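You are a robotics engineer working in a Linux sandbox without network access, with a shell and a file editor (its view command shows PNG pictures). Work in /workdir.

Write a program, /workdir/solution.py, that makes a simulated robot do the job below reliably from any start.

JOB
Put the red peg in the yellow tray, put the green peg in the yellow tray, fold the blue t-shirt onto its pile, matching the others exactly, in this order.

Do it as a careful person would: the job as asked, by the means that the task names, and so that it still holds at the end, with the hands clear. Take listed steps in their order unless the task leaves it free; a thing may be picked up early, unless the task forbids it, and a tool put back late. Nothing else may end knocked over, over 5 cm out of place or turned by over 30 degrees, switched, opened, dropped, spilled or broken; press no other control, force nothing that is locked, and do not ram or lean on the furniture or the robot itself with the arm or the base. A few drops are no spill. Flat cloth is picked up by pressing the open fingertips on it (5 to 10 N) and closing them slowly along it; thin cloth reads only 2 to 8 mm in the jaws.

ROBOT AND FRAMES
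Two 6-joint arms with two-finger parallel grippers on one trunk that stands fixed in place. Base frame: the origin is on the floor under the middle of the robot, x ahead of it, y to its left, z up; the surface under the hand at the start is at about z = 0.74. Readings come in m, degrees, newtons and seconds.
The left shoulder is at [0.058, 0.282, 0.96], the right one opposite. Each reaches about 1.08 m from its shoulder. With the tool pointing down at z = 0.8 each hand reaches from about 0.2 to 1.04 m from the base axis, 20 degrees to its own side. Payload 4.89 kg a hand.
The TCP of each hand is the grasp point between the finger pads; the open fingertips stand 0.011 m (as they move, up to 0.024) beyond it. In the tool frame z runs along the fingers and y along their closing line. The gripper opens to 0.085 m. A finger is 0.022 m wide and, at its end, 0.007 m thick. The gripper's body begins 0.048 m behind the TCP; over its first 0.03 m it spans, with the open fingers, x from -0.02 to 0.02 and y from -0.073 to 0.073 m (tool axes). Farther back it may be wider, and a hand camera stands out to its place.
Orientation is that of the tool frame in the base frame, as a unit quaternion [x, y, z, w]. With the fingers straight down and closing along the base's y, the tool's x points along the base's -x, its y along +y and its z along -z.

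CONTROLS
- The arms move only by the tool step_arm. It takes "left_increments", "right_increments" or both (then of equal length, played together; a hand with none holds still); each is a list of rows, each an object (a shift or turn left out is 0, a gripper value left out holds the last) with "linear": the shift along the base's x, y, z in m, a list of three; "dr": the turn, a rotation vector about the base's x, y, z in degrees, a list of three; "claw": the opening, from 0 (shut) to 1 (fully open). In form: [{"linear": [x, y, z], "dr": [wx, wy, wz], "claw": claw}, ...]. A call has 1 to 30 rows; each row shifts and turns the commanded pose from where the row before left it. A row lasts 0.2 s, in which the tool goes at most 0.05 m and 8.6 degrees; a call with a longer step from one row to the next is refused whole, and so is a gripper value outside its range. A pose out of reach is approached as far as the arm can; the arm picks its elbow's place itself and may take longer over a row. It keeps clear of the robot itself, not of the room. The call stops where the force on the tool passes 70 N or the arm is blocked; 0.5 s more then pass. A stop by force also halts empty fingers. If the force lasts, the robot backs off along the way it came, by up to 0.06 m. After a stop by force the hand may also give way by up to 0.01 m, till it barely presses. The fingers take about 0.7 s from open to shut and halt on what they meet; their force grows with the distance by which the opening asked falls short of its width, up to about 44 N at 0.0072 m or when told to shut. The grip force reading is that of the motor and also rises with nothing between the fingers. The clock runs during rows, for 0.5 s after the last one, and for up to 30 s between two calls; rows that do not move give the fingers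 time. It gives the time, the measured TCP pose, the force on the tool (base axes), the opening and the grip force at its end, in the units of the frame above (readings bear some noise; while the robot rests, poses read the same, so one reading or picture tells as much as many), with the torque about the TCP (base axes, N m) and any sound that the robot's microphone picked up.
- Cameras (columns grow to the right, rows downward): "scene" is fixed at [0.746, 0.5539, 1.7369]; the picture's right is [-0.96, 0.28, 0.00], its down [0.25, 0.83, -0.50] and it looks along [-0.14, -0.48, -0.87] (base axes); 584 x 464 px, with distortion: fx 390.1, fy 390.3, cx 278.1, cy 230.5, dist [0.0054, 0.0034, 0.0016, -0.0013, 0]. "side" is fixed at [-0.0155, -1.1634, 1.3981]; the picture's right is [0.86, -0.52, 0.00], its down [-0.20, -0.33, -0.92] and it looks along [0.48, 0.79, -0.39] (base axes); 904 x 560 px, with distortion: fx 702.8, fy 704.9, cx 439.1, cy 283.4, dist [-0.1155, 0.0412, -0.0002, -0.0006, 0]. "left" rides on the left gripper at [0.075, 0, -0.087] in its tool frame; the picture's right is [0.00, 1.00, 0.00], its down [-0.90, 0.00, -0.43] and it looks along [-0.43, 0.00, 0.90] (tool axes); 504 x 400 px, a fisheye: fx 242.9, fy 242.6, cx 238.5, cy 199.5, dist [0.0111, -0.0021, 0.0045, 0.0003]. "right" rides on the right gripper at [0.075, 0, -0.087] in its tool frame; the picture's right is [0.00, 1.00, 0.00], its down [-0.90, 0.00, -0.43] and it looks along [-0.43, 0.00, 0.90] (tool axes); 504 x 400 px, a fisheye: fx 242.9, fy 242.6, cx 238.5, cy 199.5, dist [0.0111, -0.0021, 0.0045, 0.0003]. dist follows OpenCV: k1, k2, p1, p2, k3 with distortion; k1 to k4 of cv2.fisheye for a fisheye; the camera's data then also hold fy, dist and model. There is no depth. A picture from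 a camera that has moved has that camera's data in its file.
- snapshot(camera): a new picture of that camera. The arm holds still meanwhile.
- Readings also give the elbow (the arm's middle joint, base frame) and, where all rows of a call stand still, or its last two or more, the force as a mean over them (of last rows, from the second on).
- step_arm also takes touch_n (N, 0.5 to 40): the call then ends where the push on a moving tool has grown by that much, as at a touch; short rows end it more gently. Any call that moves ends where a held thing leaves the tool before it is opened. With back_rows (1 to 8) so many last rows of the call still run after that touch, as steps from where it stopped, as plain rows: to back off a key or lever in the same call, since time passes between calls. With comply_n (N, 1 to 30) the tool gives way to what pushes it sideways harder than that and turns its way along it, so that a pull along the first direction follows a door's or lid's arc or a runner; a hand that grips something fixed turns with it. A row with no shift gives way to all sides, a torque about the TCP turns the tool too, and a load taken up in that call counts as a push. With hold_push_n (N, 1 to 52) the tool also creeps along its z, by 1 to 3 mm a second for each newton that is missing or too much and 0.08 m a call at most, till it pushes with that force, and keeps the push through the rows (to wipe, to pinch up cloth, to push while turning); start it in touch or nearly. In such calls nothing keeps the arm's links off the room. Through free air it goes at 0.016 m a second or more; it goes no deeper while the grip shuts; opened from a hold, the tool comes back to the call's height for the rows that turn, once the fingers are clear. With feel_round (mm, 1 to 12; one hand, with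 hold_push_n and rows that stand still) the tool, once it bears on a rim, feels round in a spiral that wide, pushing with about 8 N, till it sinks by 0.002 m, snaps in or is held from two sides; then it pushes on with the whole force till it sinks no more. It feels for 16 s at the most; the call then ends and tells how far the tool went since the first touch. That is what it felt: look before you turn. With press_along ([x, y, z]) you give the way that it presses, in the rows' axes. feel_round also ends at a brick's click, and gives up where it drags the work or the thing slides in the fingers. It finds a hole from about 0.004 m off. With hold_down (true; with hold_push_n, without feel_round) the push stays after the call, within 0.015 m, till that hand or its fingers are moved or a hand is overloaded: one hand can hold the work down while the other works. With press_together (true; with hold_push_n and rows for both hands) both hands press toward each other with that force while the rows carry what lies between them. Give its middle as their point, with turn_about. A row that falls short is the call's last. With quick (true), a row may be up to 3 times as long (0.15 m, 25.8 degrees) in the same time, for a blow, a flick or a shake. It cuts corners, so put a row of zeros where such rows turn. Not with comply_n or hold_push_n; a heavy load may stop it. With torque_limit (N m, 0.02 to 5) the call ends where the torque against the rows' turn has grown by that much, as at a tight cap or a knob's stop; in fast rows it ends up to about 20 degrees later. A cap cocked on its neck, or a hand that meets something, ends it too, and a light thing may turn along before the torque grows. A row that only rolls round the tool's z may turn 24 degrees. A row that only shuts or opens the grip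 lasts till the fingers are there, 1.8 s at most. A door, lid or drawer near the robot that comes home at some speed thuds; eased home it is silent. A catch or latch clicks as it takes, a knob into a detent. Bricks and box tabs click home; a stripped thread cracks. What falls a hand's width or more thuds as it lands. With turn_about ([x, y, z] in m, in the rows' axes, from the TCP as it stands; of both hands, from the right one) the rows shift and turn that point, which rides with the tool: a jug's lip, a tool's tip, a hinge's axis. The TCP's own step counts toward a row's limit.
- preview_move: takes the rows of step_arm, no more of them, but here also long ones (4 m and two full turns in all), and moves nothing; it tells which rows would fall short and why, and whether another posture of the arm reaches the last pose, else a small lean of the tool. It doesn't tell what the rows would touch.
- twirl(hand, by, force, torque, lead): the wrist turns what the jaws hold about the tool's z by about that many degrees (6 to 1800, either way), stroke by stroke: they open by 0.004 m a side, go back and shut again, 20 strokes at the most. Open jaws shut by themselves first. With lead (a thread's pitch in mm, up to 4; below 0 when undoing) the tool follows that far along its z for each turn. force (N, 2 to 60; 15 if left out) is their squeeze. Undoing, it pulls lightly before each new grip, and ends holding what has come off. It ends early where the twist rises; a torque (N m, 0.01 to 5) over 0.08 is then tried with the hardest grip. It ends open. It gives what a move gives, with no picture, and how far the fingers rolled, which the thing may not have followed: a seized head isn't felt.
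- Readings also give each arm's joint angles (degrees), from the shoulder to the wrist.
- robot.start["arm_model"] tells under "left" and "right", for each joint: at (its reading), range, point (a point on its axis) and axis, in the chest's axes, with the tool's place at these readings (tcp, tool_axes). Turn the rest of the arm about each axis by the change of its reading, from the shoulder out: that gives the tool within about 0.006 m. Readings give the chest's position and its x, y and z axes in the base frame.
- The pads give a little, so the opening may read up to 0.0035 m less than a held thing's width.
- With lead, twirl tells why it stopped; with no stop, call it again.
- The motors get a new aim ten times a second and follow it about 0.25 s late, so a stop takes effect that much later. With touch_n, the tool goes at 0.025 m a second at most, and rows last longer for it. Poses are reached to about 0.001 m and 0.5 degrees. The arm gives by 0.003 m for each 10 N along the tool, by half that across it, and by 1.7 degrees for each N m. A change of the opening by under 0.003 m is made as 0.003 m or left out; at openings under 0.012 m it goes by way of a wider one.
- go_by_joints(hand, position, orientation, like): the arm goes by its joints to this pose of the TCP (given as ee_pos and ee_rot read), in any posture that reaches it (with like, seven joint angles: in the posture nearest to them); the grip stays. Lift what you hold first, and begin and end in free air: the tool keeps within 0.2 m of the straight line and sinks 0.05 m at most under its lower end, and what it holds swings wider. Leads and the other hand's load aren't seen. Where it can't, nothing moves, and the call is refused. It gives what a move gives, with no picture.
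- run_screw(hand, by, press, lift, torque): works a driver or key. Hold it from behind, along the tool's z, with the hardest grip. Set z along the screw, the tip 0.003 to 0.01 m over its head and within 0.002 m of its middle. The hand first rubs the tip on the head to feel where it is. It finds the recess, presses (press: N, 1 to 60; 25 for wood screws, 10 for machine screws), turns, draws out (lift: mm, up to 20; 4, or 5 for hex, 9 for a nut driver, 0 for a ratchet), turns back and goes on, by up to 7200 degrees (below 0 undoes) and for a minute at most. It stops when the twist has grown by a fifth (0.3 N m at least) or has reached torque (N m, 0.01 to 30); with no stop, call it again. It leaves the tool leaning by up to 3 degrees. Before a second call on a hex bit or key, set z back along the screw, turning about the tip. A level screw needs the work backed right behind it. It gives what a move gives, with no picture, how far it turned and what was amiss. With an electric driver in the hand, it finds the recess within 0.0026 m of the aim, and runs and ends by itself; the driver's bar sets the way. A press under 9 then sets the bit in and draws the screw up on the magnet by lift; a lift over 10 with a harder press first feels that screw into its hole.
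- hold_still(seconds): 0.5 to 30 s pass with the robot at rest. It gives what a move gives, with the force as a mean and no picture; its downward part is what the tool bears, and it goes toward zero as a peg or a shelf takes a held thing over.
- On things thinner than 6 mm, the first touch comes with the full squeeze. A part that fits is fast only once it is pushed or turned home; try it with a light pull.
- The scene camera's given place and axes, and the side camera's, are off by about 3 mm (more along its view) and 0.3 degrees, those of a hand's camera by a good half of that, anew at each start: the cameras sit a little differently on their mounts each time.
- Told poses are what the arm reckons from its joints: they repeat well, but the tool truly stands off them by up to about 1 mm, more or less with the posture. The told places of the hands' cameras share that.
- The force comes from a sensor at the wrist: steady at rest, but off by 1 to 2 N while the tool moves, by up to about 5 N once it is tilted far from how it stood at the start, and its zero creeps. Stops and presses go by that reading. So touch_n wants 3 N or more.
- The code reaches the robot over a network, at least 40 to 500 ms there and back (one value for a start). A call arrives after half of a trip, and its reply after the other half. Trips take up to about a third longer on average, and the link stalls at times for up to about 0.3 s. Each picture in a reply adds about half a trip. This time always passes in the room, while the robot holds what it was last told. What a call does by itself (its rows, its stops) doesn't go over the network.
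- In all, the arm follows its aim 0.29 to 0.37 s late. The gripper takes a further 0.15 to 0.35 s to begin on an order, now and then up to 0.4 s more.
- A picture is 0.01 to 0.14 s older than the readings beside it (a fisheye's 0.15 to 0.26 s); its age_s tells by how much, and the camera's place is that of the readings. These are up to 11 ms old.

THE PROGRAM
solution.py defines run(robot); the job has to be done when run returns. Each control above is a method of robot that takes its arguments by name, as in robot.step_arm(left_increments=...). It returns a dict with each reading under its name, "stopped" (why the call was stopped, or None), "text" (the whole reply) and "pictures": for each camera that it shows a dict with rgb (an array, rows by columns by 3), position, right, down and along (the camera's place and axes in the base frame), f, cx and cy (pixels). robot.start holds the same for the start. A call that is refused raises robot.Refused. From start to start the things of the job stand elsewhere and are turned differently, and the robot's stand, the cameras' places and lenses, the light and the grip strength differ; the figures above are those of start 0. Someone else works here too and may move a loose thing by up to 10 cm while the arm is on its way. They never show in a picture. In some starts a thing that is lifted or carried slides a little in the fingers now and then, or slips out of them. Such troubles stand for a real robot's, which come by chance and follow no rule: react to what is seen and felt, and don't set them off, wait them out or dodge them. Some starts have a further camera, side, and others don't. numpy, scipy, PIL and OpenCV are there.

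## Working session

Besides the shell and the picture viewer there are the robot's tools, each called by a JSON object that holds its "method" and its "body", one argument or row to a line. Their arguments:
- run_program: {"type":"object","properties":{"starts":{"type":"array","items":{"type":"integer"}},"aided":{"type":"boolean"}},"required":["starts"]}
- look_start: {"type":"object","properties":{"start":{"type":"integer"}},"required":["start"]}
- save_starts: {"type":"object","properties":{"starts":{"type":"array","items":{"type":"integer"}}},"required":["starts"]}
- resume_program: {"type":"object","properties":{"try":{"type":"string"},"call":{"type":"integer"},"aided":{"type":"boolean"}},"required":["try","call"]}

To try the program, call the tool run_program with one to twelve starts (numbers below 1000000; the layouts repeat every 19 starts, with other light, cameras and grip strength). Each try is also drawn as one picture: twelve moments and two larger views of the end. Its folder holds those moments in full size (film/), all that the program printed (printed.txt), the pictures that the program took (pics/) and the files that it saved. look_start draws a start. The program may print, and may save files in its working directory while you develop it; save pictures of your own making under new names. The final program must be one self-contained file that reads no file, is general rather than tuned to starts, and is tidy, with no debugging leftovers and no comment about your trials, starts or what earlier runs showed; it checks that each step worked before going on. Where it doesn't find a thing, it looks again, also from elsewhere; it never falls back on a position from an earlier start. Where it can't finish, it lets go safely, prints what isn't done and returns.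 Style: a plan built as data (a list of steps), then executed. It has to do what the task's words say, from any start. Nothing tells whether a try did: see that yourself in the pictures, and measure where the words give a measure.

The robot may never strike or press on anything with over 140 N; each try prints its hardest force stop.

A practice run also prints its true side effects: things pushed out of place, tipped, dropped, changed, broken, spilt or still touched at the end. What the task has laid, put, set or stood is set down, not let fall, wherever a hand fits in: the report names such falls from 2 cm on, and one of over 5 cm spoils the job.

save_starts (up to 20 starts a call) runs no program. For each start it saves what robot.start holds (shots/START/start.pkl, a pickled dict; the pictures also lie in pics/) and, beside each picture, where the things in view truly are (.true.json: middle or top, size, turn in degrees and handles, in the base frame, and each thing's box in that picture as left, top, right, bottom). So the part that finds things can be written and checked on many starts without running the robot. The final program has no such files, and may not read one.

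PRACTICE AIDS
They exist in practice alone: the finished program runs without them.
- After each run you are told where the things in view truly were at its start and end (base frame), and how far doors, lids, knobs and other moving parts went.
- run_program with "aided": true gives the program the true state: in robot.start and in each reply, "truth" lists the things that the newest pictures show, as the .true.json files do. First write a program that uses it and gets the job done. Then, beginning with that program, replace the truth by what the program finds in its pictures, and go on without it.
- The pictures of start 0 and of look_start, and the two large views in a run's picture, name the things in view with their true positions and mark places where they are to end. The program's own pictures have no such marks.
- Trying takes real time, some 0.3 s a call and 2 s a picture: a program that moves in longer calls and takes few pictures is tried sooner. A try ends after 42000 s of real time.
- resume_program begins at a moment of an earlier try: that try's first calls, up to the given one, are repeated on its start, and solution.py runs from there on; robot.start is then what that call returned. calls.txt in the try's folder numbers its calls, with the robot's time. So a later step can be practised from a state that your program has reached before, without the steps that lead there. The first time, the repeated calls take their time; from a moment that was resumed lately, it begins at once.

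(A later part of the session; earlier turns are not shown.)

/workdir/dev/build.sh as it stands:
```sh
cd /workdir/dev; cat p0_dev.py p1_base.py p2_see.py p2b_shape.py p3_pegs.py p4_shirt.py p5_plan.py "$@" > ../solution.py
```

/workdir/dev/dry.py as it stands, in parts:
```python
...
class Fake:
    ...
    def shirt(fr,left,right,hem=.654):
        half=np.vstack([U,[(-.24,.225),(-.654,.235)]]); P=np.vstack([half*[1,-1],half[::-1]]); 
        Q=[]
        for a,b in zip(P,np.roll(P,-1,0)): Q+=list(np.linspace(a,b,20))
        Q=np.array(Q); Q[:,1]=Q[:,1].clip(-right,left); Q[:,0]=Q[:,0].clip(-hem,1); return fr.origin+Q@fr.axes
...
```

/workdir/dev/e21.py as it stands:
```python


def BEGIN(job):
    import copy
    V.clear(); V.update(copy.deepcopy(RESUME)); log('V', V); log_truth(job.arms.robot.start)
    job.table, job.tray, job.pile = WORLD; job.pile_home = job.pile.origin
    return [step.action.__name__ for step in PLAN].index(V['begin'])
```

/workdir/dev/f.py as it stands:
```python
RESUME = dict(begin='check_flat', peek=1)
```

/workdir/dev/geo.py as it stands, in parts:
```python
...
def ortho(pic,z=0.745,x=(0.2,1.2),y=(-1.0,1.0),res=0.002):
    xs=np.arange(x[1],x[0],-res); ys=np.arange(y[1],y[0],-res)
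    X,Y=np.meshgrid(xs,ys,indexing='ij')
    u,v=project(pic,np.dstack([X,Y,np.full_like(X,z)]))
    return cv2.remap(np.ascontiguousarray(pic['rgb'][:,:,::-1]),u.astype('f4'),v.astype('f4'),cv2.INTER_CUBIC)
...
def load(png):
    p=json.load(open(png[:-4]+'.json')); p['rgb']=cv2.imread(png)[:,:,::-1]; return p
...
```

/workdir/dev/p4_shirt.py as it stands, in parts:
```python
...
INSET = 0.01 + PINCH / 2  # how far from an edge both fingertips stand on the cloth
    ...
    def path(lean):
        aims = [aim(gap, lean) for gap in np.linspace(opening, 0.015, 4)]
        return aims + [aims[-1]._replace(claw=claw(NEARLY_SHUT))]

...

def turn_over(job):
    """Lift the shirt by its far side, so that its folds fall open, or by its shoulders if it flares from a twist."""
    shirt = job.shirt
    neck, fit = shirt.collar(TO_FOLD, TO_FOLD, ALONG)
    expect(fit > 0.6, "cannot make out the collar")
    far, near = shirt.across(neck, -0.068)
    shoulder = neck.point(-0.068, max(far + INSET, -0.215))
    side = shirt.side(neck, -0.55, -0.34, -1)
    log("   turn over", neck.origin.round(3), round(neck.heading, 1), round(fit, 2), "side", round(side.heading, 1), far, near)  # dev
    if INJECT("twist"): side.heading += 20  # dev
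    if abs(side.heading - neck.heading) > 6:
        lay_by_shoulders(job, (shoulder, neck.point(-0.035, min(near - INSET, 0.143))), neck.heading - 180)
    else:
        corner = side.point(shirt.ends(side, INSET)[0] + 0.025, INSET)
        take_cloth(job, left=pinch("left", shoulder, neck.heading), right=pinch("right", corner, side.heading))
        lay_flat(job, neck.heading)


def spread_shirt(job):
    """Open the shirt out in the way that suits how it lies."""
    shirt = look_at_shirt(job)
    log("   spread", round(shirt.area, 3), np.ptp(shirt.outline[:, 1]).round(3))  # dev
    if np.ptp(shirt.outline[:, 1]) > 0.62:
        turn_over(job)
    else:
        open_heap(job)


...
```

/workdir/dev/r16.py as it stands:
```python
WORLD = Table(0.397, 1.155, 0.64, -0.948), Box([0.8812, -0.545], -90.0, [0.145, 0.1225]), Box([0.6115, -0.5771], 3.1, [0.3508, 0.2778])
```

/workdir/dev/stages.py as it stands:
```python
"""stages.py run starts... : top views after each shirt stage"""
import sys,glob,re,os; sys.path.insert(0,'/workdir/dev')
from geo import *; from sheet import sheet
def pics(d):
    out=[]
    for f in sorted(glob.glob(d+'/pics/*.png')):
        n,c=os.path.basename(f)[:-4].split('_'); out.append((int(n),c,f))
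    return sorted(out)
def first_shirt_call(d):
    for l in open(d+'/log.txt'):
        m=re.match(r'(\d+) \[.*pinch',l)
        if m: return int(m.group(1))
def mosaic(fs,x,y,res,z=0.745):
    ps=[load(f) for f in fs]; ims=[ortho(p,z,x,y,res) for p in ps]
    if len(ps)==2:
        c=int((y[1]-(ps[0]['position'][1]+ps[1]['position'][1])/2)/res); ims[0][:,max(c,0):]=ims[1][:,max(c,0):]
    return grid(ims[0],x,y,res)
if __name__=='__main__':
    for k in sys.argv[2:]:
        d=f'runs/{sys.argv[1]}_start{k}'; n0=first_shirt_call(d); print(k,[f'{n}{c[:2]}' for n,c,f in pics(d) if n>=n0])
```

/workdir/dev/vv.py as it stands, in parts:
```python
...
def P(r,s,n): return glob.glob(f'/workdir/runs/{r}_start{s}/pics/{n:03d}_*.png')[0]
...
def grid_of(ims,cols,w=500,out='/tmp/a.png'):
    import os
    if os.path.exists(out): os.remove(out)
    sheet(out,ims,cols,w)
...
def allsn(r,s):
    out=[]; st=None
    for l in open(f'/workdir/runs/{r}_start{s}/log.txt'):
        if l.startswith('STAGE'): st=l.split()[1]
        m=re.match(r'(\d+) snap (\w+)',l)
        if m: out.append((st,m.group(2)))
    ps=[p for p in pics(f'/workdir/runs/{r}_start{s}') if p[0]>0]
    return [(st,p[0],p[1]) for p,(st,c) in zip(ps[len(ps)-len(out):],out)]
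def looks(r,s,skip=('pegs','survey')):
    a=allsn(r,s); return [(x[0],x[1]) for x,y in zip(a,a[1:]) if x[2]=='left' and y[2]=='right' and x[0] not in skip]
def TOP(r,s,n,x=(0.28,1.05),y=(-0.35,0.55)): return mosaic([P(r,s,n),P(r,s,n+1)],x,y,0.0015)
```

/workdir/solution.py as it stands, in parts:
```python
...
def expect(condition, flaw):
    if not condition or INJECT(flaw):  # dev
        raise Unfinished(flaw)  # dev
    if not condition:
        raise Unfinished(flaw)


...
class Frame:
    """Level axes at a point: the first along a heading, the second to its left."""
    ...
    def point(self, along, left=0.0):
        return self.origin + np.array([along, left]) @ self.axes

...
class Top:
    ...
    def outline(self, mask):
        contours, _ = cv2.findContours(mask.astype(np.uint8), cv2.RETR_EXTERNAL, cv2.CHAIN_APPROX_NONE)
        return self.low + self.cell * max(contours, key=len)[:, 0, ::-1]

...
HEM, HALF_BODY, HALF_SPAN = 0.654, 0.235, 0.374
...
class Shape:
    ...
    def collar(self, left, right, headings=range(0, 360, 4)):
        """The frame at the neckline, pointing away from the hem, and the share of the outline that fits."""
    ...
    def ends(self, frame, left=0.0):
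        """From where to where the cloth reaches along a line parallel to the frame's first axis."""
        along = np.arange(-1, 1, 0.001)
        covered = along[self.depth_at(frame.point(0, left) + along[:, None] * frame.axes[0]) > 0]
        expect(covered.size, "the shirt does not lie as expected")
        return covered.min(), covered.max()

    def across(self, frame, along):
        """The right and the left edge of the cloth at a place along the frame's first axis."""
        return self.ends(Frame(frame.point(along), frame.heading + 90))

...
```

```bash
cd /workdir/dev; cat > /tmp/v1.py <<'E'
import sys; sys.path.insert(0,"/workdir/dev")
from vv import *
r,s='032',16
print(allsn(r,s))
L=dict(looks(r,s)); a=allsn(r,s)
pk=[x[1] for x in a if x[0]=='fold_first_side'][0]
ims=[cv2.imread(P(r,s,pk)),TOP(r,s,L['check_first_fold']),TOP(r,s,L['check_second_fold']),TOP(r,s,L['check_half_fold']),ortho(load(P(r,s,a[-1][1])),0.8,(0.35,0.95),(-0.9,-0.25),0.001), cv2.imread(sorted(glob.glob(f'/workdir/runs/{r}_start{s}/film/*'))[-1])]
grid_of(ims,3,640)
E
python3 /tmp/v1.py | cut -c1-260
```

```text
[('check_flat', 96, 'left'), ('check_flat', 97, 'right'), ('fold_first_side', 106, 'right'), ('check_first_fold', 117, 'left'), ('check_first_fold', 118, 'right'), ('check_second_fold', 128, 'left'), ('check_second_fold', 129, 'right'), ('check_half_fold', 139
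```

View /tmp/a.png

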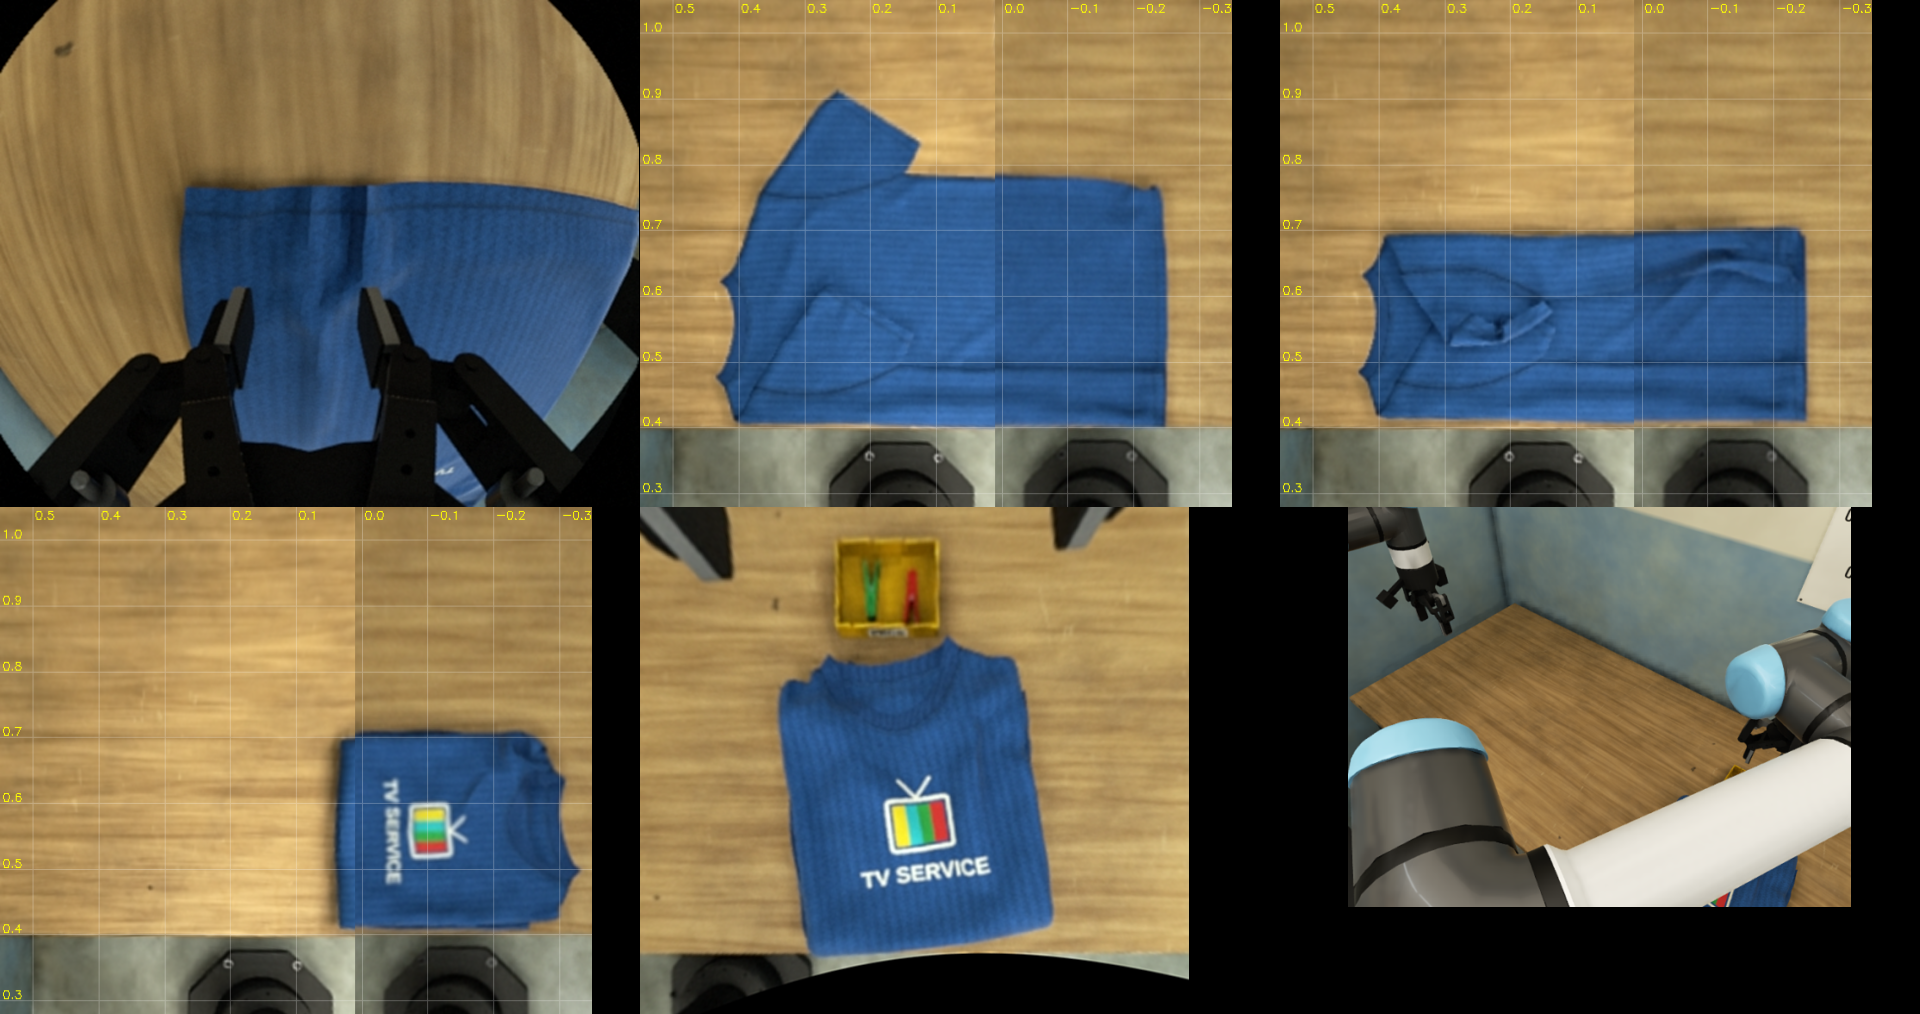

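```bash
cd /workdir/dev; grep '     T ' ../runs/032_start16/log.txt | tail -1; echo "RESUME = dict(begin='check_flat', inject=['blind'], stop='fold_second_side')" > f.py; sh build.sh e21.py r16.py f.py; python3 -c "exec(open('/workdir/solution.py').read()); print('ok')"
```

```text
     T [[0.693, -0.48, 0.794], [0.728, -0.623, 0.786], [0.642, -0.527, 0.787], [0.564, -0.482, 0.792]] [0.774, -0.546, 0.781] 0.3 0.817 [[0.743, -0.419, 0.792], [0.422, -0.453, 0.793], [0.453, -0.739, 0.788], [0.778, -0.697, 0.782]] 
ok
```

{"method": "resume_program", "body": {
  "try": "031_start16",
  "call": 73,
  "aided": true
}}

```text
start 16: the program ran to its end; ended at 227 s after 50 calls; force stops 0; side effects: none; picture: runs/033_start16/film.png
truly, at the start (base frame, m): red peg middle [0.656, 0.27, 0.748], turned 175.0 degrees; peg tray top [0.88, -0.54, 0.744], turned -90.0 degrees; green peg middle [0.849, 0.316, 0.748], turned 49.0 degrees; blue t-shirt middle [0.621, -0.107, 0.749], its own corners (two of the hem, then the upper outer ends) [[0.647, -0.13, 0.767], [0.607, -0.012, 0.75], [0.671, -0.214, 0.771], [0.643, 0.215, 0.741]], the middle of its top edge [0.779, -0.145, 0.742], 44% lying open; folded blue t-shirt middle [0.616, -0.575, 0.769], turned -87.0 degrees; folded blue t-shirt middle [0.632, -0.578, 0.749], turned -89.0 degrees; yellow tray middle [0.88, -0.54, 0.755], turned -90.0 degrees
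truly, at the end (base frame, m): red peg middle [0.868, -0.571, 0.752], turned 178.0 degrees; peg tray top [0.88, -0.54, 0.744], turned -90.0 degrees; green peg middle [0.879, -0.518, 0.752], turned -1.0 degrees; blue t-shirt middle [0.588, 0.133, 0.742], its own corners (two of the hem, then the upper outer ends) [[0.398, -0.187, 0.716], [0.775, -0.222, 0.742], [0.936, 0.283, 0.744], [0.428, 0.26, 0.762]], the middle of its top edge [0.607, 0.306, 0.752], 79% lying open
Could not check the first fold: the second side does not lie open.
Could not check that it lies flat: the shirt does not lie flat.
Could not spread the shirt: cannot make out the shoulders of the shirt.
Could not spread the shirt: cannot make out the shoulders of the shirt.
Could not spread the shirt: cannot make out the shoulders of the shirt.
Could not spread the shirt: cannot make out the shoulders of the shirt.
Could not spread the shirt: cannot make out the shoulders of the shirt.
Not done: spread the shirt; check that it lies flat; fold the first side; check the first fold; fold the second side; check the second fold; fold the shirt in half; check the half fold; slide the shirt within reach; slide the pile within reach; lay the shirt on the pile; slide the pile back; pat the shoulders flat; check the result.
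```

```bash
cd /workdir/dev; grep -v '     T ' ../runs/033_start16/log.txt | sed 's/wall=[0-9]* stop=None//' | cut -c1-210 | sed -n 15,75p; grep '     T ' ../runs/033_start16/log.txt | sed -n 8,30p | cut -c1-150; cat > /tmp/v1.py <<'E'
import sys; sys.path.insert(0,"/workdir/dev")
from vv import *
r,s='033',16
L=dict(looks(r,s)); a=allsn(r,s); print(a)
sp=[x for x in a if x[0]=='spread_shirt']
ims=[TOP(r,s,L['check_first_fold']),cv2.imread(P(r,s,sp[2][1])),TOP(r,s,L['check_flat'])]+[cv2.imread(f) for f in sorted(glob.glob(f'/workdir/runs/{r}_start{s}/film/*'))[-4:-1]]
grid_of(ims,3,640)
E
python3 /tmp/v1.py | cut -c1-260
```

```text
   thin []
8 [carry<hang_and_lay<fold_first_side] t=154.0 rows=15  | l [0.965, 0.378, 1.279] F [-2.0, -2.1, -1.3] w 0.0031 ff 43.0 | r [0.963, -0.231, 1.278] F [-1.3, -0.9, -3.6] w 0.0023 ff 43.0
9 [carry<hang_and_lay<fold_first_side] t=159.2 rows=22  | l [0.423, 0.377, 0.776] F [0.1, -1.4, 0.9] w 0.0031 ff 42.8 | r [0.422, -0.229, 0.775] F [0.2, 0.7, -1.0] w 0.0023 ff 43.1
10 [release<hang_and_lay<fold_first_side] t=161.1 rows=3  | l [0.416, 0.377, 0.844] F [-0.3, -0.6, 0.3] w 0.0403 ff 0.0 | r [0.414, -0.229, 0.844] F [-0.3, -0.7, -1.1] w 0.0403 ff 0.1
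STAGE check_first_fold
11 [overview<search<look_at_shirt] t=164.0 rows=11  | l [0.6, 0.3, 1.331] F [-0.1, -0.4, 0.3] w 0.0853 ff 0.1 | r [0.599, -0.279, 1.331] F [-0.1, -0.3, 0.2] w 0.0853 ff 0.0
12 snap left
13 snap right
   one side [0.548 0.411] 87.4 0.94 fold 90.3 [-0.007 -0.142] sleeve [-0.241 -0.17 ] corner [-0.556 -0.136] 0.264
   SETBACK check the first fold the second side does not lie open
STAGE spread_shirt
14 [overview<search<look_at_shirt] t=165.5 rows=1  | l [0.601, 0.3, 1.329] F [-0.1, -0.3, 0.3] w 0.0853 ff 0.0 | r [0.6, -0.28, 1.329] F [-0.1, 0.0, -0.3] w 0.0853 ff 0.0
15 snap left
16 snap right
   spread 0.265 0.68
   turn over [0.547 0.412] 87.5 0.96 side 108.7 -0.26699999999999935 0.13500000000000112
   grip left [0.759 0.335 0.762] [-92.   0.   0.]
   grip right [0.443 0.381 0.762] [-92.   0.   0.]
17 [carry<take_cloth<lay_by_shoulders] t=170.5 rows=19  | l [0.76, 0.334, 0.802] F [-0.3, -0.1, 0.9] w 0.0452 ff 0.0 | r [0.444, 0.381, 0.802] F [-0.1, 0.2, 0.2] w 0.0452 ff 0.0
18 [carry<take_cloth<lay_by_shoulders] t=171.8 rows=3  | l [0.76, 0.334, 0.764] F [-1.3, 0.6, 5.6] w 0.0455 ff 0.1 | r [0.444, 0.381, 0.766] F [-1.2, -2.2, 9.6] w 0.0455 ff 1.5
19 [take_cloth<lay_by_shoulders<turn_over] t=174.2 rows=8  | l [0.76, 0.334, 0.767] F [-1.2, -1.1, 7.1] w 0.0036 ff 14.6 | r [0.445, 0.381, 0.77] F [1.4, -1.8, 8.6] w 0.0065 ff 14.2
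20 [take_cloth<lay_by_shoulders<turn_over] t=176.1 rows=6  | l [0.76, 0.334, 0.767] F [-1.5, -0.6, 7.3] w 0.0029 ff 43.0 | r [0.445, 0.381, 0.769] F [0.2, 0.1, 7.0] w 0.006 ff 20.2
21 [carry<lay_by_shoulders<turn_over] t=183.7 rows=35  | l [0.754, 0.151, 1.156] F [-0.5, -0.1, -0.5] w 0.0029 ff 42.6 | r [0.79, -0.112, 1.185] F [-0.6, -1.0, -2.7] w 0.0047 ff 43.1
22 [carry<lay_by_shoulders<turn_over] t=186.3 rows=35  | l [0.915, 0.168, 0.992] F [-0.5, -0.2, -0.5] w 0.0029 ff 42.4 | r [0.952, -0.096, 1.021] F [-0.8, -1.2, -2.2] w 0.0047 ff 43.3
23 [release<lay_by_shoulders<turn_over] t=189.1 rows=3  | l [0.915, 0.168, 0.992] F [-0.7, -0.7, -0.2] w 0.0029 ff 42.4 | r [0.92, -0.104, 1.087] F [-0.9, -1.4, -1.7] w 0.04 ff 0.1
24 [lay_by_shoulders<turn_over<spread_shirt] t=191.3 rows=7  | l [0.915, 0.168, 0.991] F [-0.9, -0.4, -0.2] w 0.0029 ff 42.4 | r [0.593, -0.028, 1.079] F [0.1, -0.1, -0.3] w 0.0853 ff 0.0
25 snap right
   grip right [0.643 0.155 0.762] [6. 0. 0.]
26 [carry<take_cloth<lay_by_shoulders] t=193.8 rows=8  | l [0.915, 0.168, 0.992] F [-0.9, -0.7, -0.1] w 0.0029 ff 42.9 | r [0.643, 0.154, 0.801] F [0.0, 0.0, 0.3] w 0.0452 ff 0.0
27 [carry<take_cloth<lay_by_shoulders] t=195.1 rows=3  | l [0.915, 0.168, 0.992] F [-0.6, -0.1, -0.6] w 0.0029 ff 42.6 | r [0.644, 0.155, 0.765] F [-1.8, -1.1, 8.1] w 0.0455 ff 1.5
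28 [take_cloth<lay_by_shoulders<turn_over] t=197.6 rows=8  | l [0.915, 0.168, 0.992] F [-0.8, -0.4, -0.6] w 0.0029 ff 42.8 | r [0.644, 0.156, 0.768] F [-0.6, 0.1, 7.8] w 0.0031 ff 42.7
29 [carry<hang_and_lay<lay_flat] t=202.1 rows=19  | l [0.978, 0.34, 1.326] F [-1.5, -5.5, -1.2] w 0.0029 ff 42.7 | r [0.979, -0.203, 1.322] F [-1.2, 2.8, -4.7] w 0.0031 ff 43.3
30 [pull_taut<hang_and_lay<lay_flat] t=204.1 rows=16 wall=43 stop=stopped in row 7 (right hand): the force on the tool changed by as much as was asked; the commanded pose now lies on the row's line, as far alon
   SHORT 0.046 right joints allow a turn about the tool's z of: [250.0, -90.0]
   taut 0.548 of 0.6
31 [carry<hang_and_lay<lay_flat] t=209.7 rows=24  | l [0.398, 0.342, 0.772] F [0.9, -5.6, 5.3] w 0.0031 ff 43.1 | r [0.398, -0.206, 0.773] F [1.2, 4.9, 3.8] w 0.0029 ff 42.7
32 [release<hang_and_lay<lay_flat] t=213.5 rows=3  | l [0.398, 0.343, 0.839] F [-0.4, -0.2, 0.7] w 0.04 ff 0.0 | r [0.396, -0.208, 0.84] F [-0.1, 0.4, -0.2] w 0.04 ff 0.1
STAGE check_flat
33 [overview<search<look_at_shirt] t=216.6 rows=11  | l [0.602, 0.303, 1.329] F [-0.6, -0.6, 0.3] w 0.0853 ff 0.1 | r [0.6, -0.282, 1.329] F [-0.2, 0.1, 0.1] w 0.0848 ff 0.1
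34 snap left
35 snap right
   flat [0.721 0.367] 79.7 0.54 side 82.0 [-0.588 -0.158] 0.265 [0.58631146 0.20481142]
   SETBACK check that it lies flat the shirt does not lie flat
STAGE spread_shirt
36 [overview<search<look_at_shirt] t=218.1 rows=1  | l [0.6, 0.3, 1.33] F [-0.4, -0.5, 0.7] w 0.0853 ff 0.1 | r [0.6, -0.28, 1.33] F [-0.1, -0.2, -0.1] w 0.0848 ff 0.0
37 snap left
38 snap right
   spread 0.265 0.595
   heap [ 0.394 -0.165] -118.2 0.34
   SETBACK spread the shirt cannot make out the shoulders of the shirt
STAGE spread_shirt
39 [overview<search<look_at_shirt] t=220.1 rows=1  | l [0.601, 0.3, 1.331] F [0.1, -0.1, 0.1] w 0.0853 ff 0.1 | r [0.599, -0.28, 1.33] F [0.1, 0.0, -0.1] w 0.0848 ff 0.0
40 snap left
41 snap right
   spread 0.265 0.595
   heap [ 0.394 -0.165] -118.2 0.34
   SETBACK spread the shirt cannot make out the shoulders of the shirt
STAGE spread_shirt
42 [overview<search<look_at_shirt] t=222.4 rows=1  | l [0.6, 0.3, 1.33] F [0.0, -0.1, 0.8] w 0.0853 ff 0.0 | r [0.6, -0.279, 1.33] F [0.0, 0.2, 0.2] w 0.0848 ff 0.0
43 snap left
44 snap right
     T [[0.801, -0.181, 0.761], [0.51, -0.234, 0.744], [0.602, 0.282, 0.753], [0.897, 0.286, 0.741]] [0.554, 0.421, 0.742] 0.77 0.778 [[0.897, 0.286, 
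     T [[0.8, -0.18, 0.761], [0.51, -0.233, 0.744], [0.595, 0.292, 0.754], [0.882, 0.3, 0.741]] [0.55, 0.417, 0.743] 0.76 0.778 [[0.9, 0.282, 0.742], 
     T [[0.8, -0.18, 0.761], [0.51, -0.233, 0.744], [0.596, 0.292, 0.754], [0.882, 0.3, 0.741]] [0.55, 0.417, 0.742] 0.76 0.778 [[0.882, 0.3, 0.741], 
     T [[0.625, 0.194, 0.742], [0.699, -0.118, 0.741], [0.835, -0.006, 1.04], [0.754, 0.152, 1.021]] [0.76, -0.047, 1.085] 0.24 1.184 [[0.771, 0.216, 
     T [[0.625, 0.194, 0.742], [0.699, -0.118, 0.741], [0.999, 0.011, 0.878], [0.914, 0.172, 0.857]] [0.922, -0.031, 0.921] 0.4 1.021 [[0.925, 0.221, 
     T [[0.624, 0.193, 0.742], [0.699, -0.118, 0.741], [1.037, 0.006, 0.754], [0.909, 0.179, 0.859]] [0.895, 0.065, 0.788] 0.42 0.989 [[0.913, 0.224, 
     T [[0.624, 0.193, 0.742], [0.699, -0.118, 0.741], [1.037, 0.006, 0.753], [0.909, 0.179, 0.859]] [0.896, 0.066, 0.787] 0.42 0.988 [[0.914, 0.225, 
     T [[0.624, 0.193, 0.742], [0.699, -0.118, 0.741], [1.037, 0.006, 0.754], [0.909, 0.179, 0.859]] [0.896, 0.065, 0.788] 0.42 0.989 [[0.914, 0.225, 
     T [[0.624, 0.193, 0.742], [0.699, -0.118, 0.741], [1.037, 0.006, 0.754], [0.909, 0.179, 0.859]] [0.895, 0.065, 0.788] 0.42 0.989 [[0.914, 0.224, 
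     T [[0.623, 0.19, 0.741], [0.699, -0.118, 0.741], [1.037, 0.006, 0.754], [0.909, 0.179, 0.859]] [0.895, 0.065, 0.788] 0.42 0.989 [[0.913, 0.225, 0
     T [[0.624, 0.167, 0.741], [0.699, -0.118, 0.741], [1.037, 0.006, 0.754], [0.908, 0.18, 0.86]] [0.895, 0.066, 0.787] 0.41 0.989 [[0.911, 0.227, 0.
     T [[0.996, -0.212, 1.278], [1.05, -0.22, 0.919], [1.021, 0.272, 0.772], [1.03, 0.25, 1.269]] [1.064, 0.241, 1.135] 0.13 1.323 [[1.007, 0.355, 1.2
     T [[0.995, -0.227, 1.278], [1.018, -0.237, 0.918], [1.027, 0.265, 0.776], [1.033, 0.247, 1.271]] [1.068, 0.243, 1.137] 0.11 1.325 [[0.983, 0.356,
     T [[0.397, -0.211, 0.74], [0.797, -0.227, 0.742], [0.938, 0.283, 0.744], [0.449, 0.261, 0.764]] [0.605, 0.296, 0.758] 0.81 0.794 [[0.938, 0.283, 
     T [[0.397, -0.187, 0.716], [0.775, -0.222, 0.742], [0.936, 0.283, 0.744], [0.428, 0.26, 0.762]] [0.607, 0.306, 0.752] 0.79 0.791 [[0.936, 0.283, 
     T [[0.398, -0.187, 0.716], [0.775, -0.222, 0.742], [0.936, 0.283, 0.744], [0.428, 0.26, 0.762]] [0.607, 0.306, 0.752] 0.79 0.792 [[0.936, 0.283, 
[('check_flat', 97, 'left'), ('check_flat', 98, 'right'), ('check_first_fold', 110, 'left'), ('check_first_fold', 111, 'right'), ('spread_shirt', 113, 'left'), ('spread_shirt', 114, 'right'), ('spread_shirt', 125, 'right'), ('check_flat', 137, 'left'), ('check
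```

View /tmp/a.png

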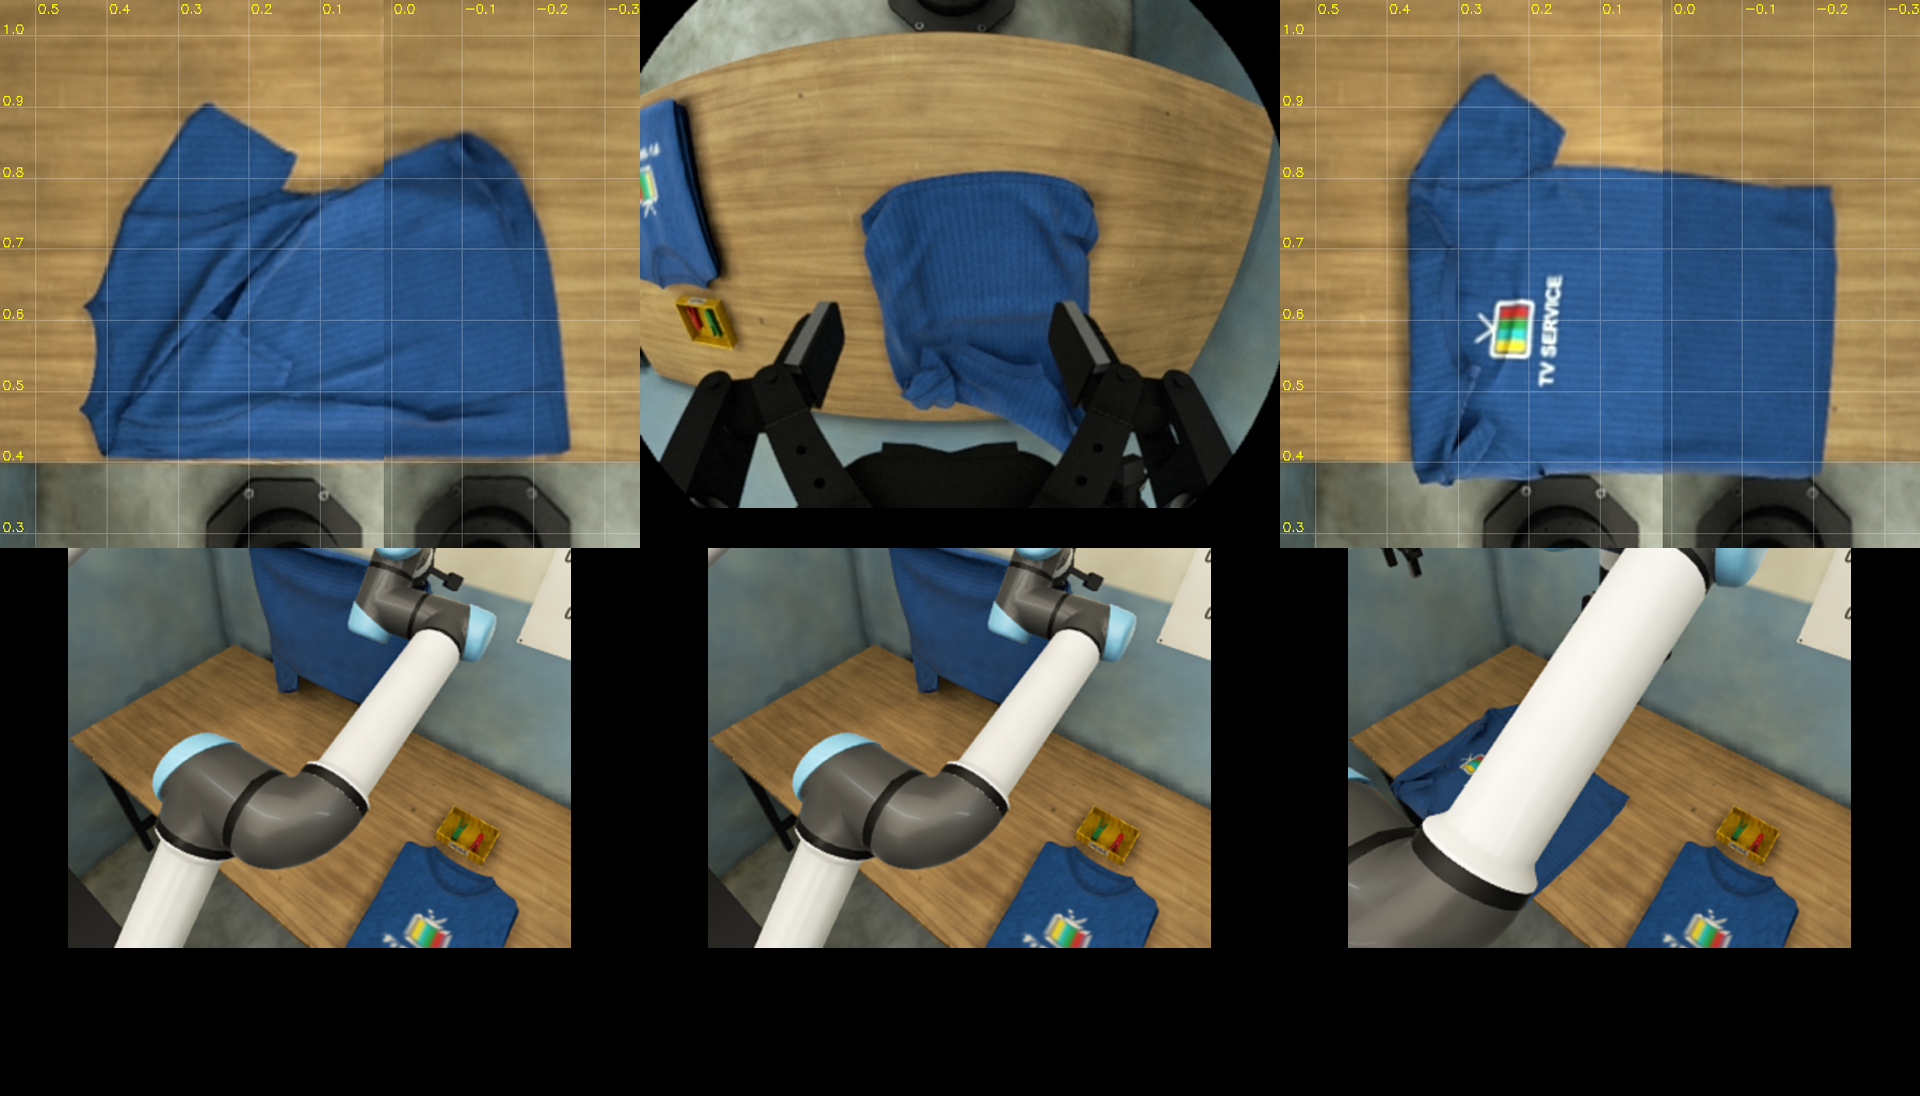

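```bash
cd /workdir/dev; python3 - <<'E'
s=open('p4_shirt.py').read()
def rep(a,b):
    global s
    assert s.count(a)==1,(s.count(a),a)
    s=s.replace(a,b)
rep('''def turn_over(job):''','''def neck_by_side(shirt):
    """Where the neckline of a shirt that lies along the front edge belongs, judged by its far side."""
    rough = Frame((shirt.points[:, 0].mean(), shirt.points[:, 1].min() + HEM), 90)
    side = shirt.side(rough, -0.55, -0.34, -1)
    hem, shoulder = shirt.ends(side, INSET)
    return Frame(side.point(min(hem + HEM, shoulder + 0.036), HALF_BODY), side.heading)


def turn_over(job):''')
rep('''    expect(fit > 0.6, "cannot make out the collar")
''','''    if fit < 0.72:
        neck = neck_by_side(shirt)
''')
rep("if np.ptp(shirt.outline[:, 1]) > 0.62:","if np.ptp(shirt.outline[:, 1]) > 0.62 or shirt.area > 0.21:")
open('p4_shirt.py','w').write(s)
E
echo "RESUME = dict(begin='check_flat', inject=['blind'], stop='fold_second_side')" > f.py; sh build.sh e21.py r16.py f.py
cat > /tmp/v1.py <<'E'
import sys,os; sys.path.insert(0,"/workdir/dev")
from vv import *
os.chdir('/workdir/tmp'); G={}; exec(open('/workdir/solution.py').read(),G)
class J: pass
job=J(); job.table,job.tray,job.pile=G['WORLD']
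ims=[]
for r,s,n in (('033',16,137),('031',16,94),('031',16,124),('032',16,117),('032',16,128),('031',16,68)):
    top=G['Top']([load(P(r,s,n)),load(P(r,s,n+1))],0.745); sh=G['loose_shirt'](job,top)
    neck,fit=sh.collar(G['TO_FOLD'],G['TO_FOLD'],G['ALONG']); nb=G['neck_by_side'](sh) if n!=68 else neck
    print(r,n,round(sh.area,3),np.ptp(sh.outline[:,1]).round(3),neck.origin.round(3),round(neck.heading),round(fit,2),'| by side',nb.origin.round(3),round(nb.heading))
    far,near=sh.across(nb,-.068); p=nb.point(-.068,max(far+G['INSET'],-.215)); side=sh.side(nb,-.55,-.34,-1); c=side.point(sh.ends(side,G['INSET'])[0]+.025,G['INSET'])
    im=TOP(r,s,n)
    for q in (p,c): cv2.circle(im,(int((.55-q[1])/.0015),int((1.05-q[0])/.0015)),6,(0,0,255),2)
    ims.append(im)
grid_of(ims,3,600)
E
python3 /tmp/v1.py; grep -h '   spread' ../runs/0[23]*/log.txt | awk '{print $2}' | sort | uniq -c | tr '\n' ' '
```

```text
033 137 0.265 0.595 [0.703 0.364] 88 0.56 | by side [0.618 0.417] 83
031 94 0.292 0.68 [0.602 0.38 ] 87 0.97 | by side [0.611 0.378] 86
031 124 0.262 0.657 [0.583 0.38 ] 83 0.83 | by side [0.48  0.378] 99
032 117 0.258 0.675 [0.549 0.405] 86 0.95 | by side [0.543 0.404] 90
032 128 0.183 0.672 [0.557 0.403] 87 0.95 | by side [0.439 0.398] 93
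031 68 0.145 0.573 [0.679 0.138] 34 0.6 | by side [0.679 0.138] 34
      1 0.029       1 0.044       1 0.049       1 0.054       6 0.07       2 0.071       1 0.094       1 0.099       1 0.102       3 0.142       4 0.143       7 0.144      10 0.145       5 0.146       1 0.147       4 0.157       3 0.158       1 0.182       1 0.184       1 0.221       1 0.232       1 0.235       1 0.239       1 0.241       1 0.242       1 0.246       1 0.262       2 0.263       7 0.265       1 0.266       2 0.267       1 0.296       1 0.3       1 0.304       1 0.309 Traceback (most recent call last):
  File "/tmp/v1.py", line 11, in <module>
    far,near=sh.across(nb,-.068); p=nb.point(-.068,max(far+G['INSET'],-.215)); side=sh.side(nb,-.55,-.34,-1); c=side.point(sh.ends(side,G['INSET'])[0]+.025,G['INSET'])
                                                                                                                           ~~~~~~~^^^^^^^^^^^^^^^^^
  File "<string>", line 443, in ends
  File "<string>", line 65, in expect
Unfinished: the shirt does not lie as expected
```

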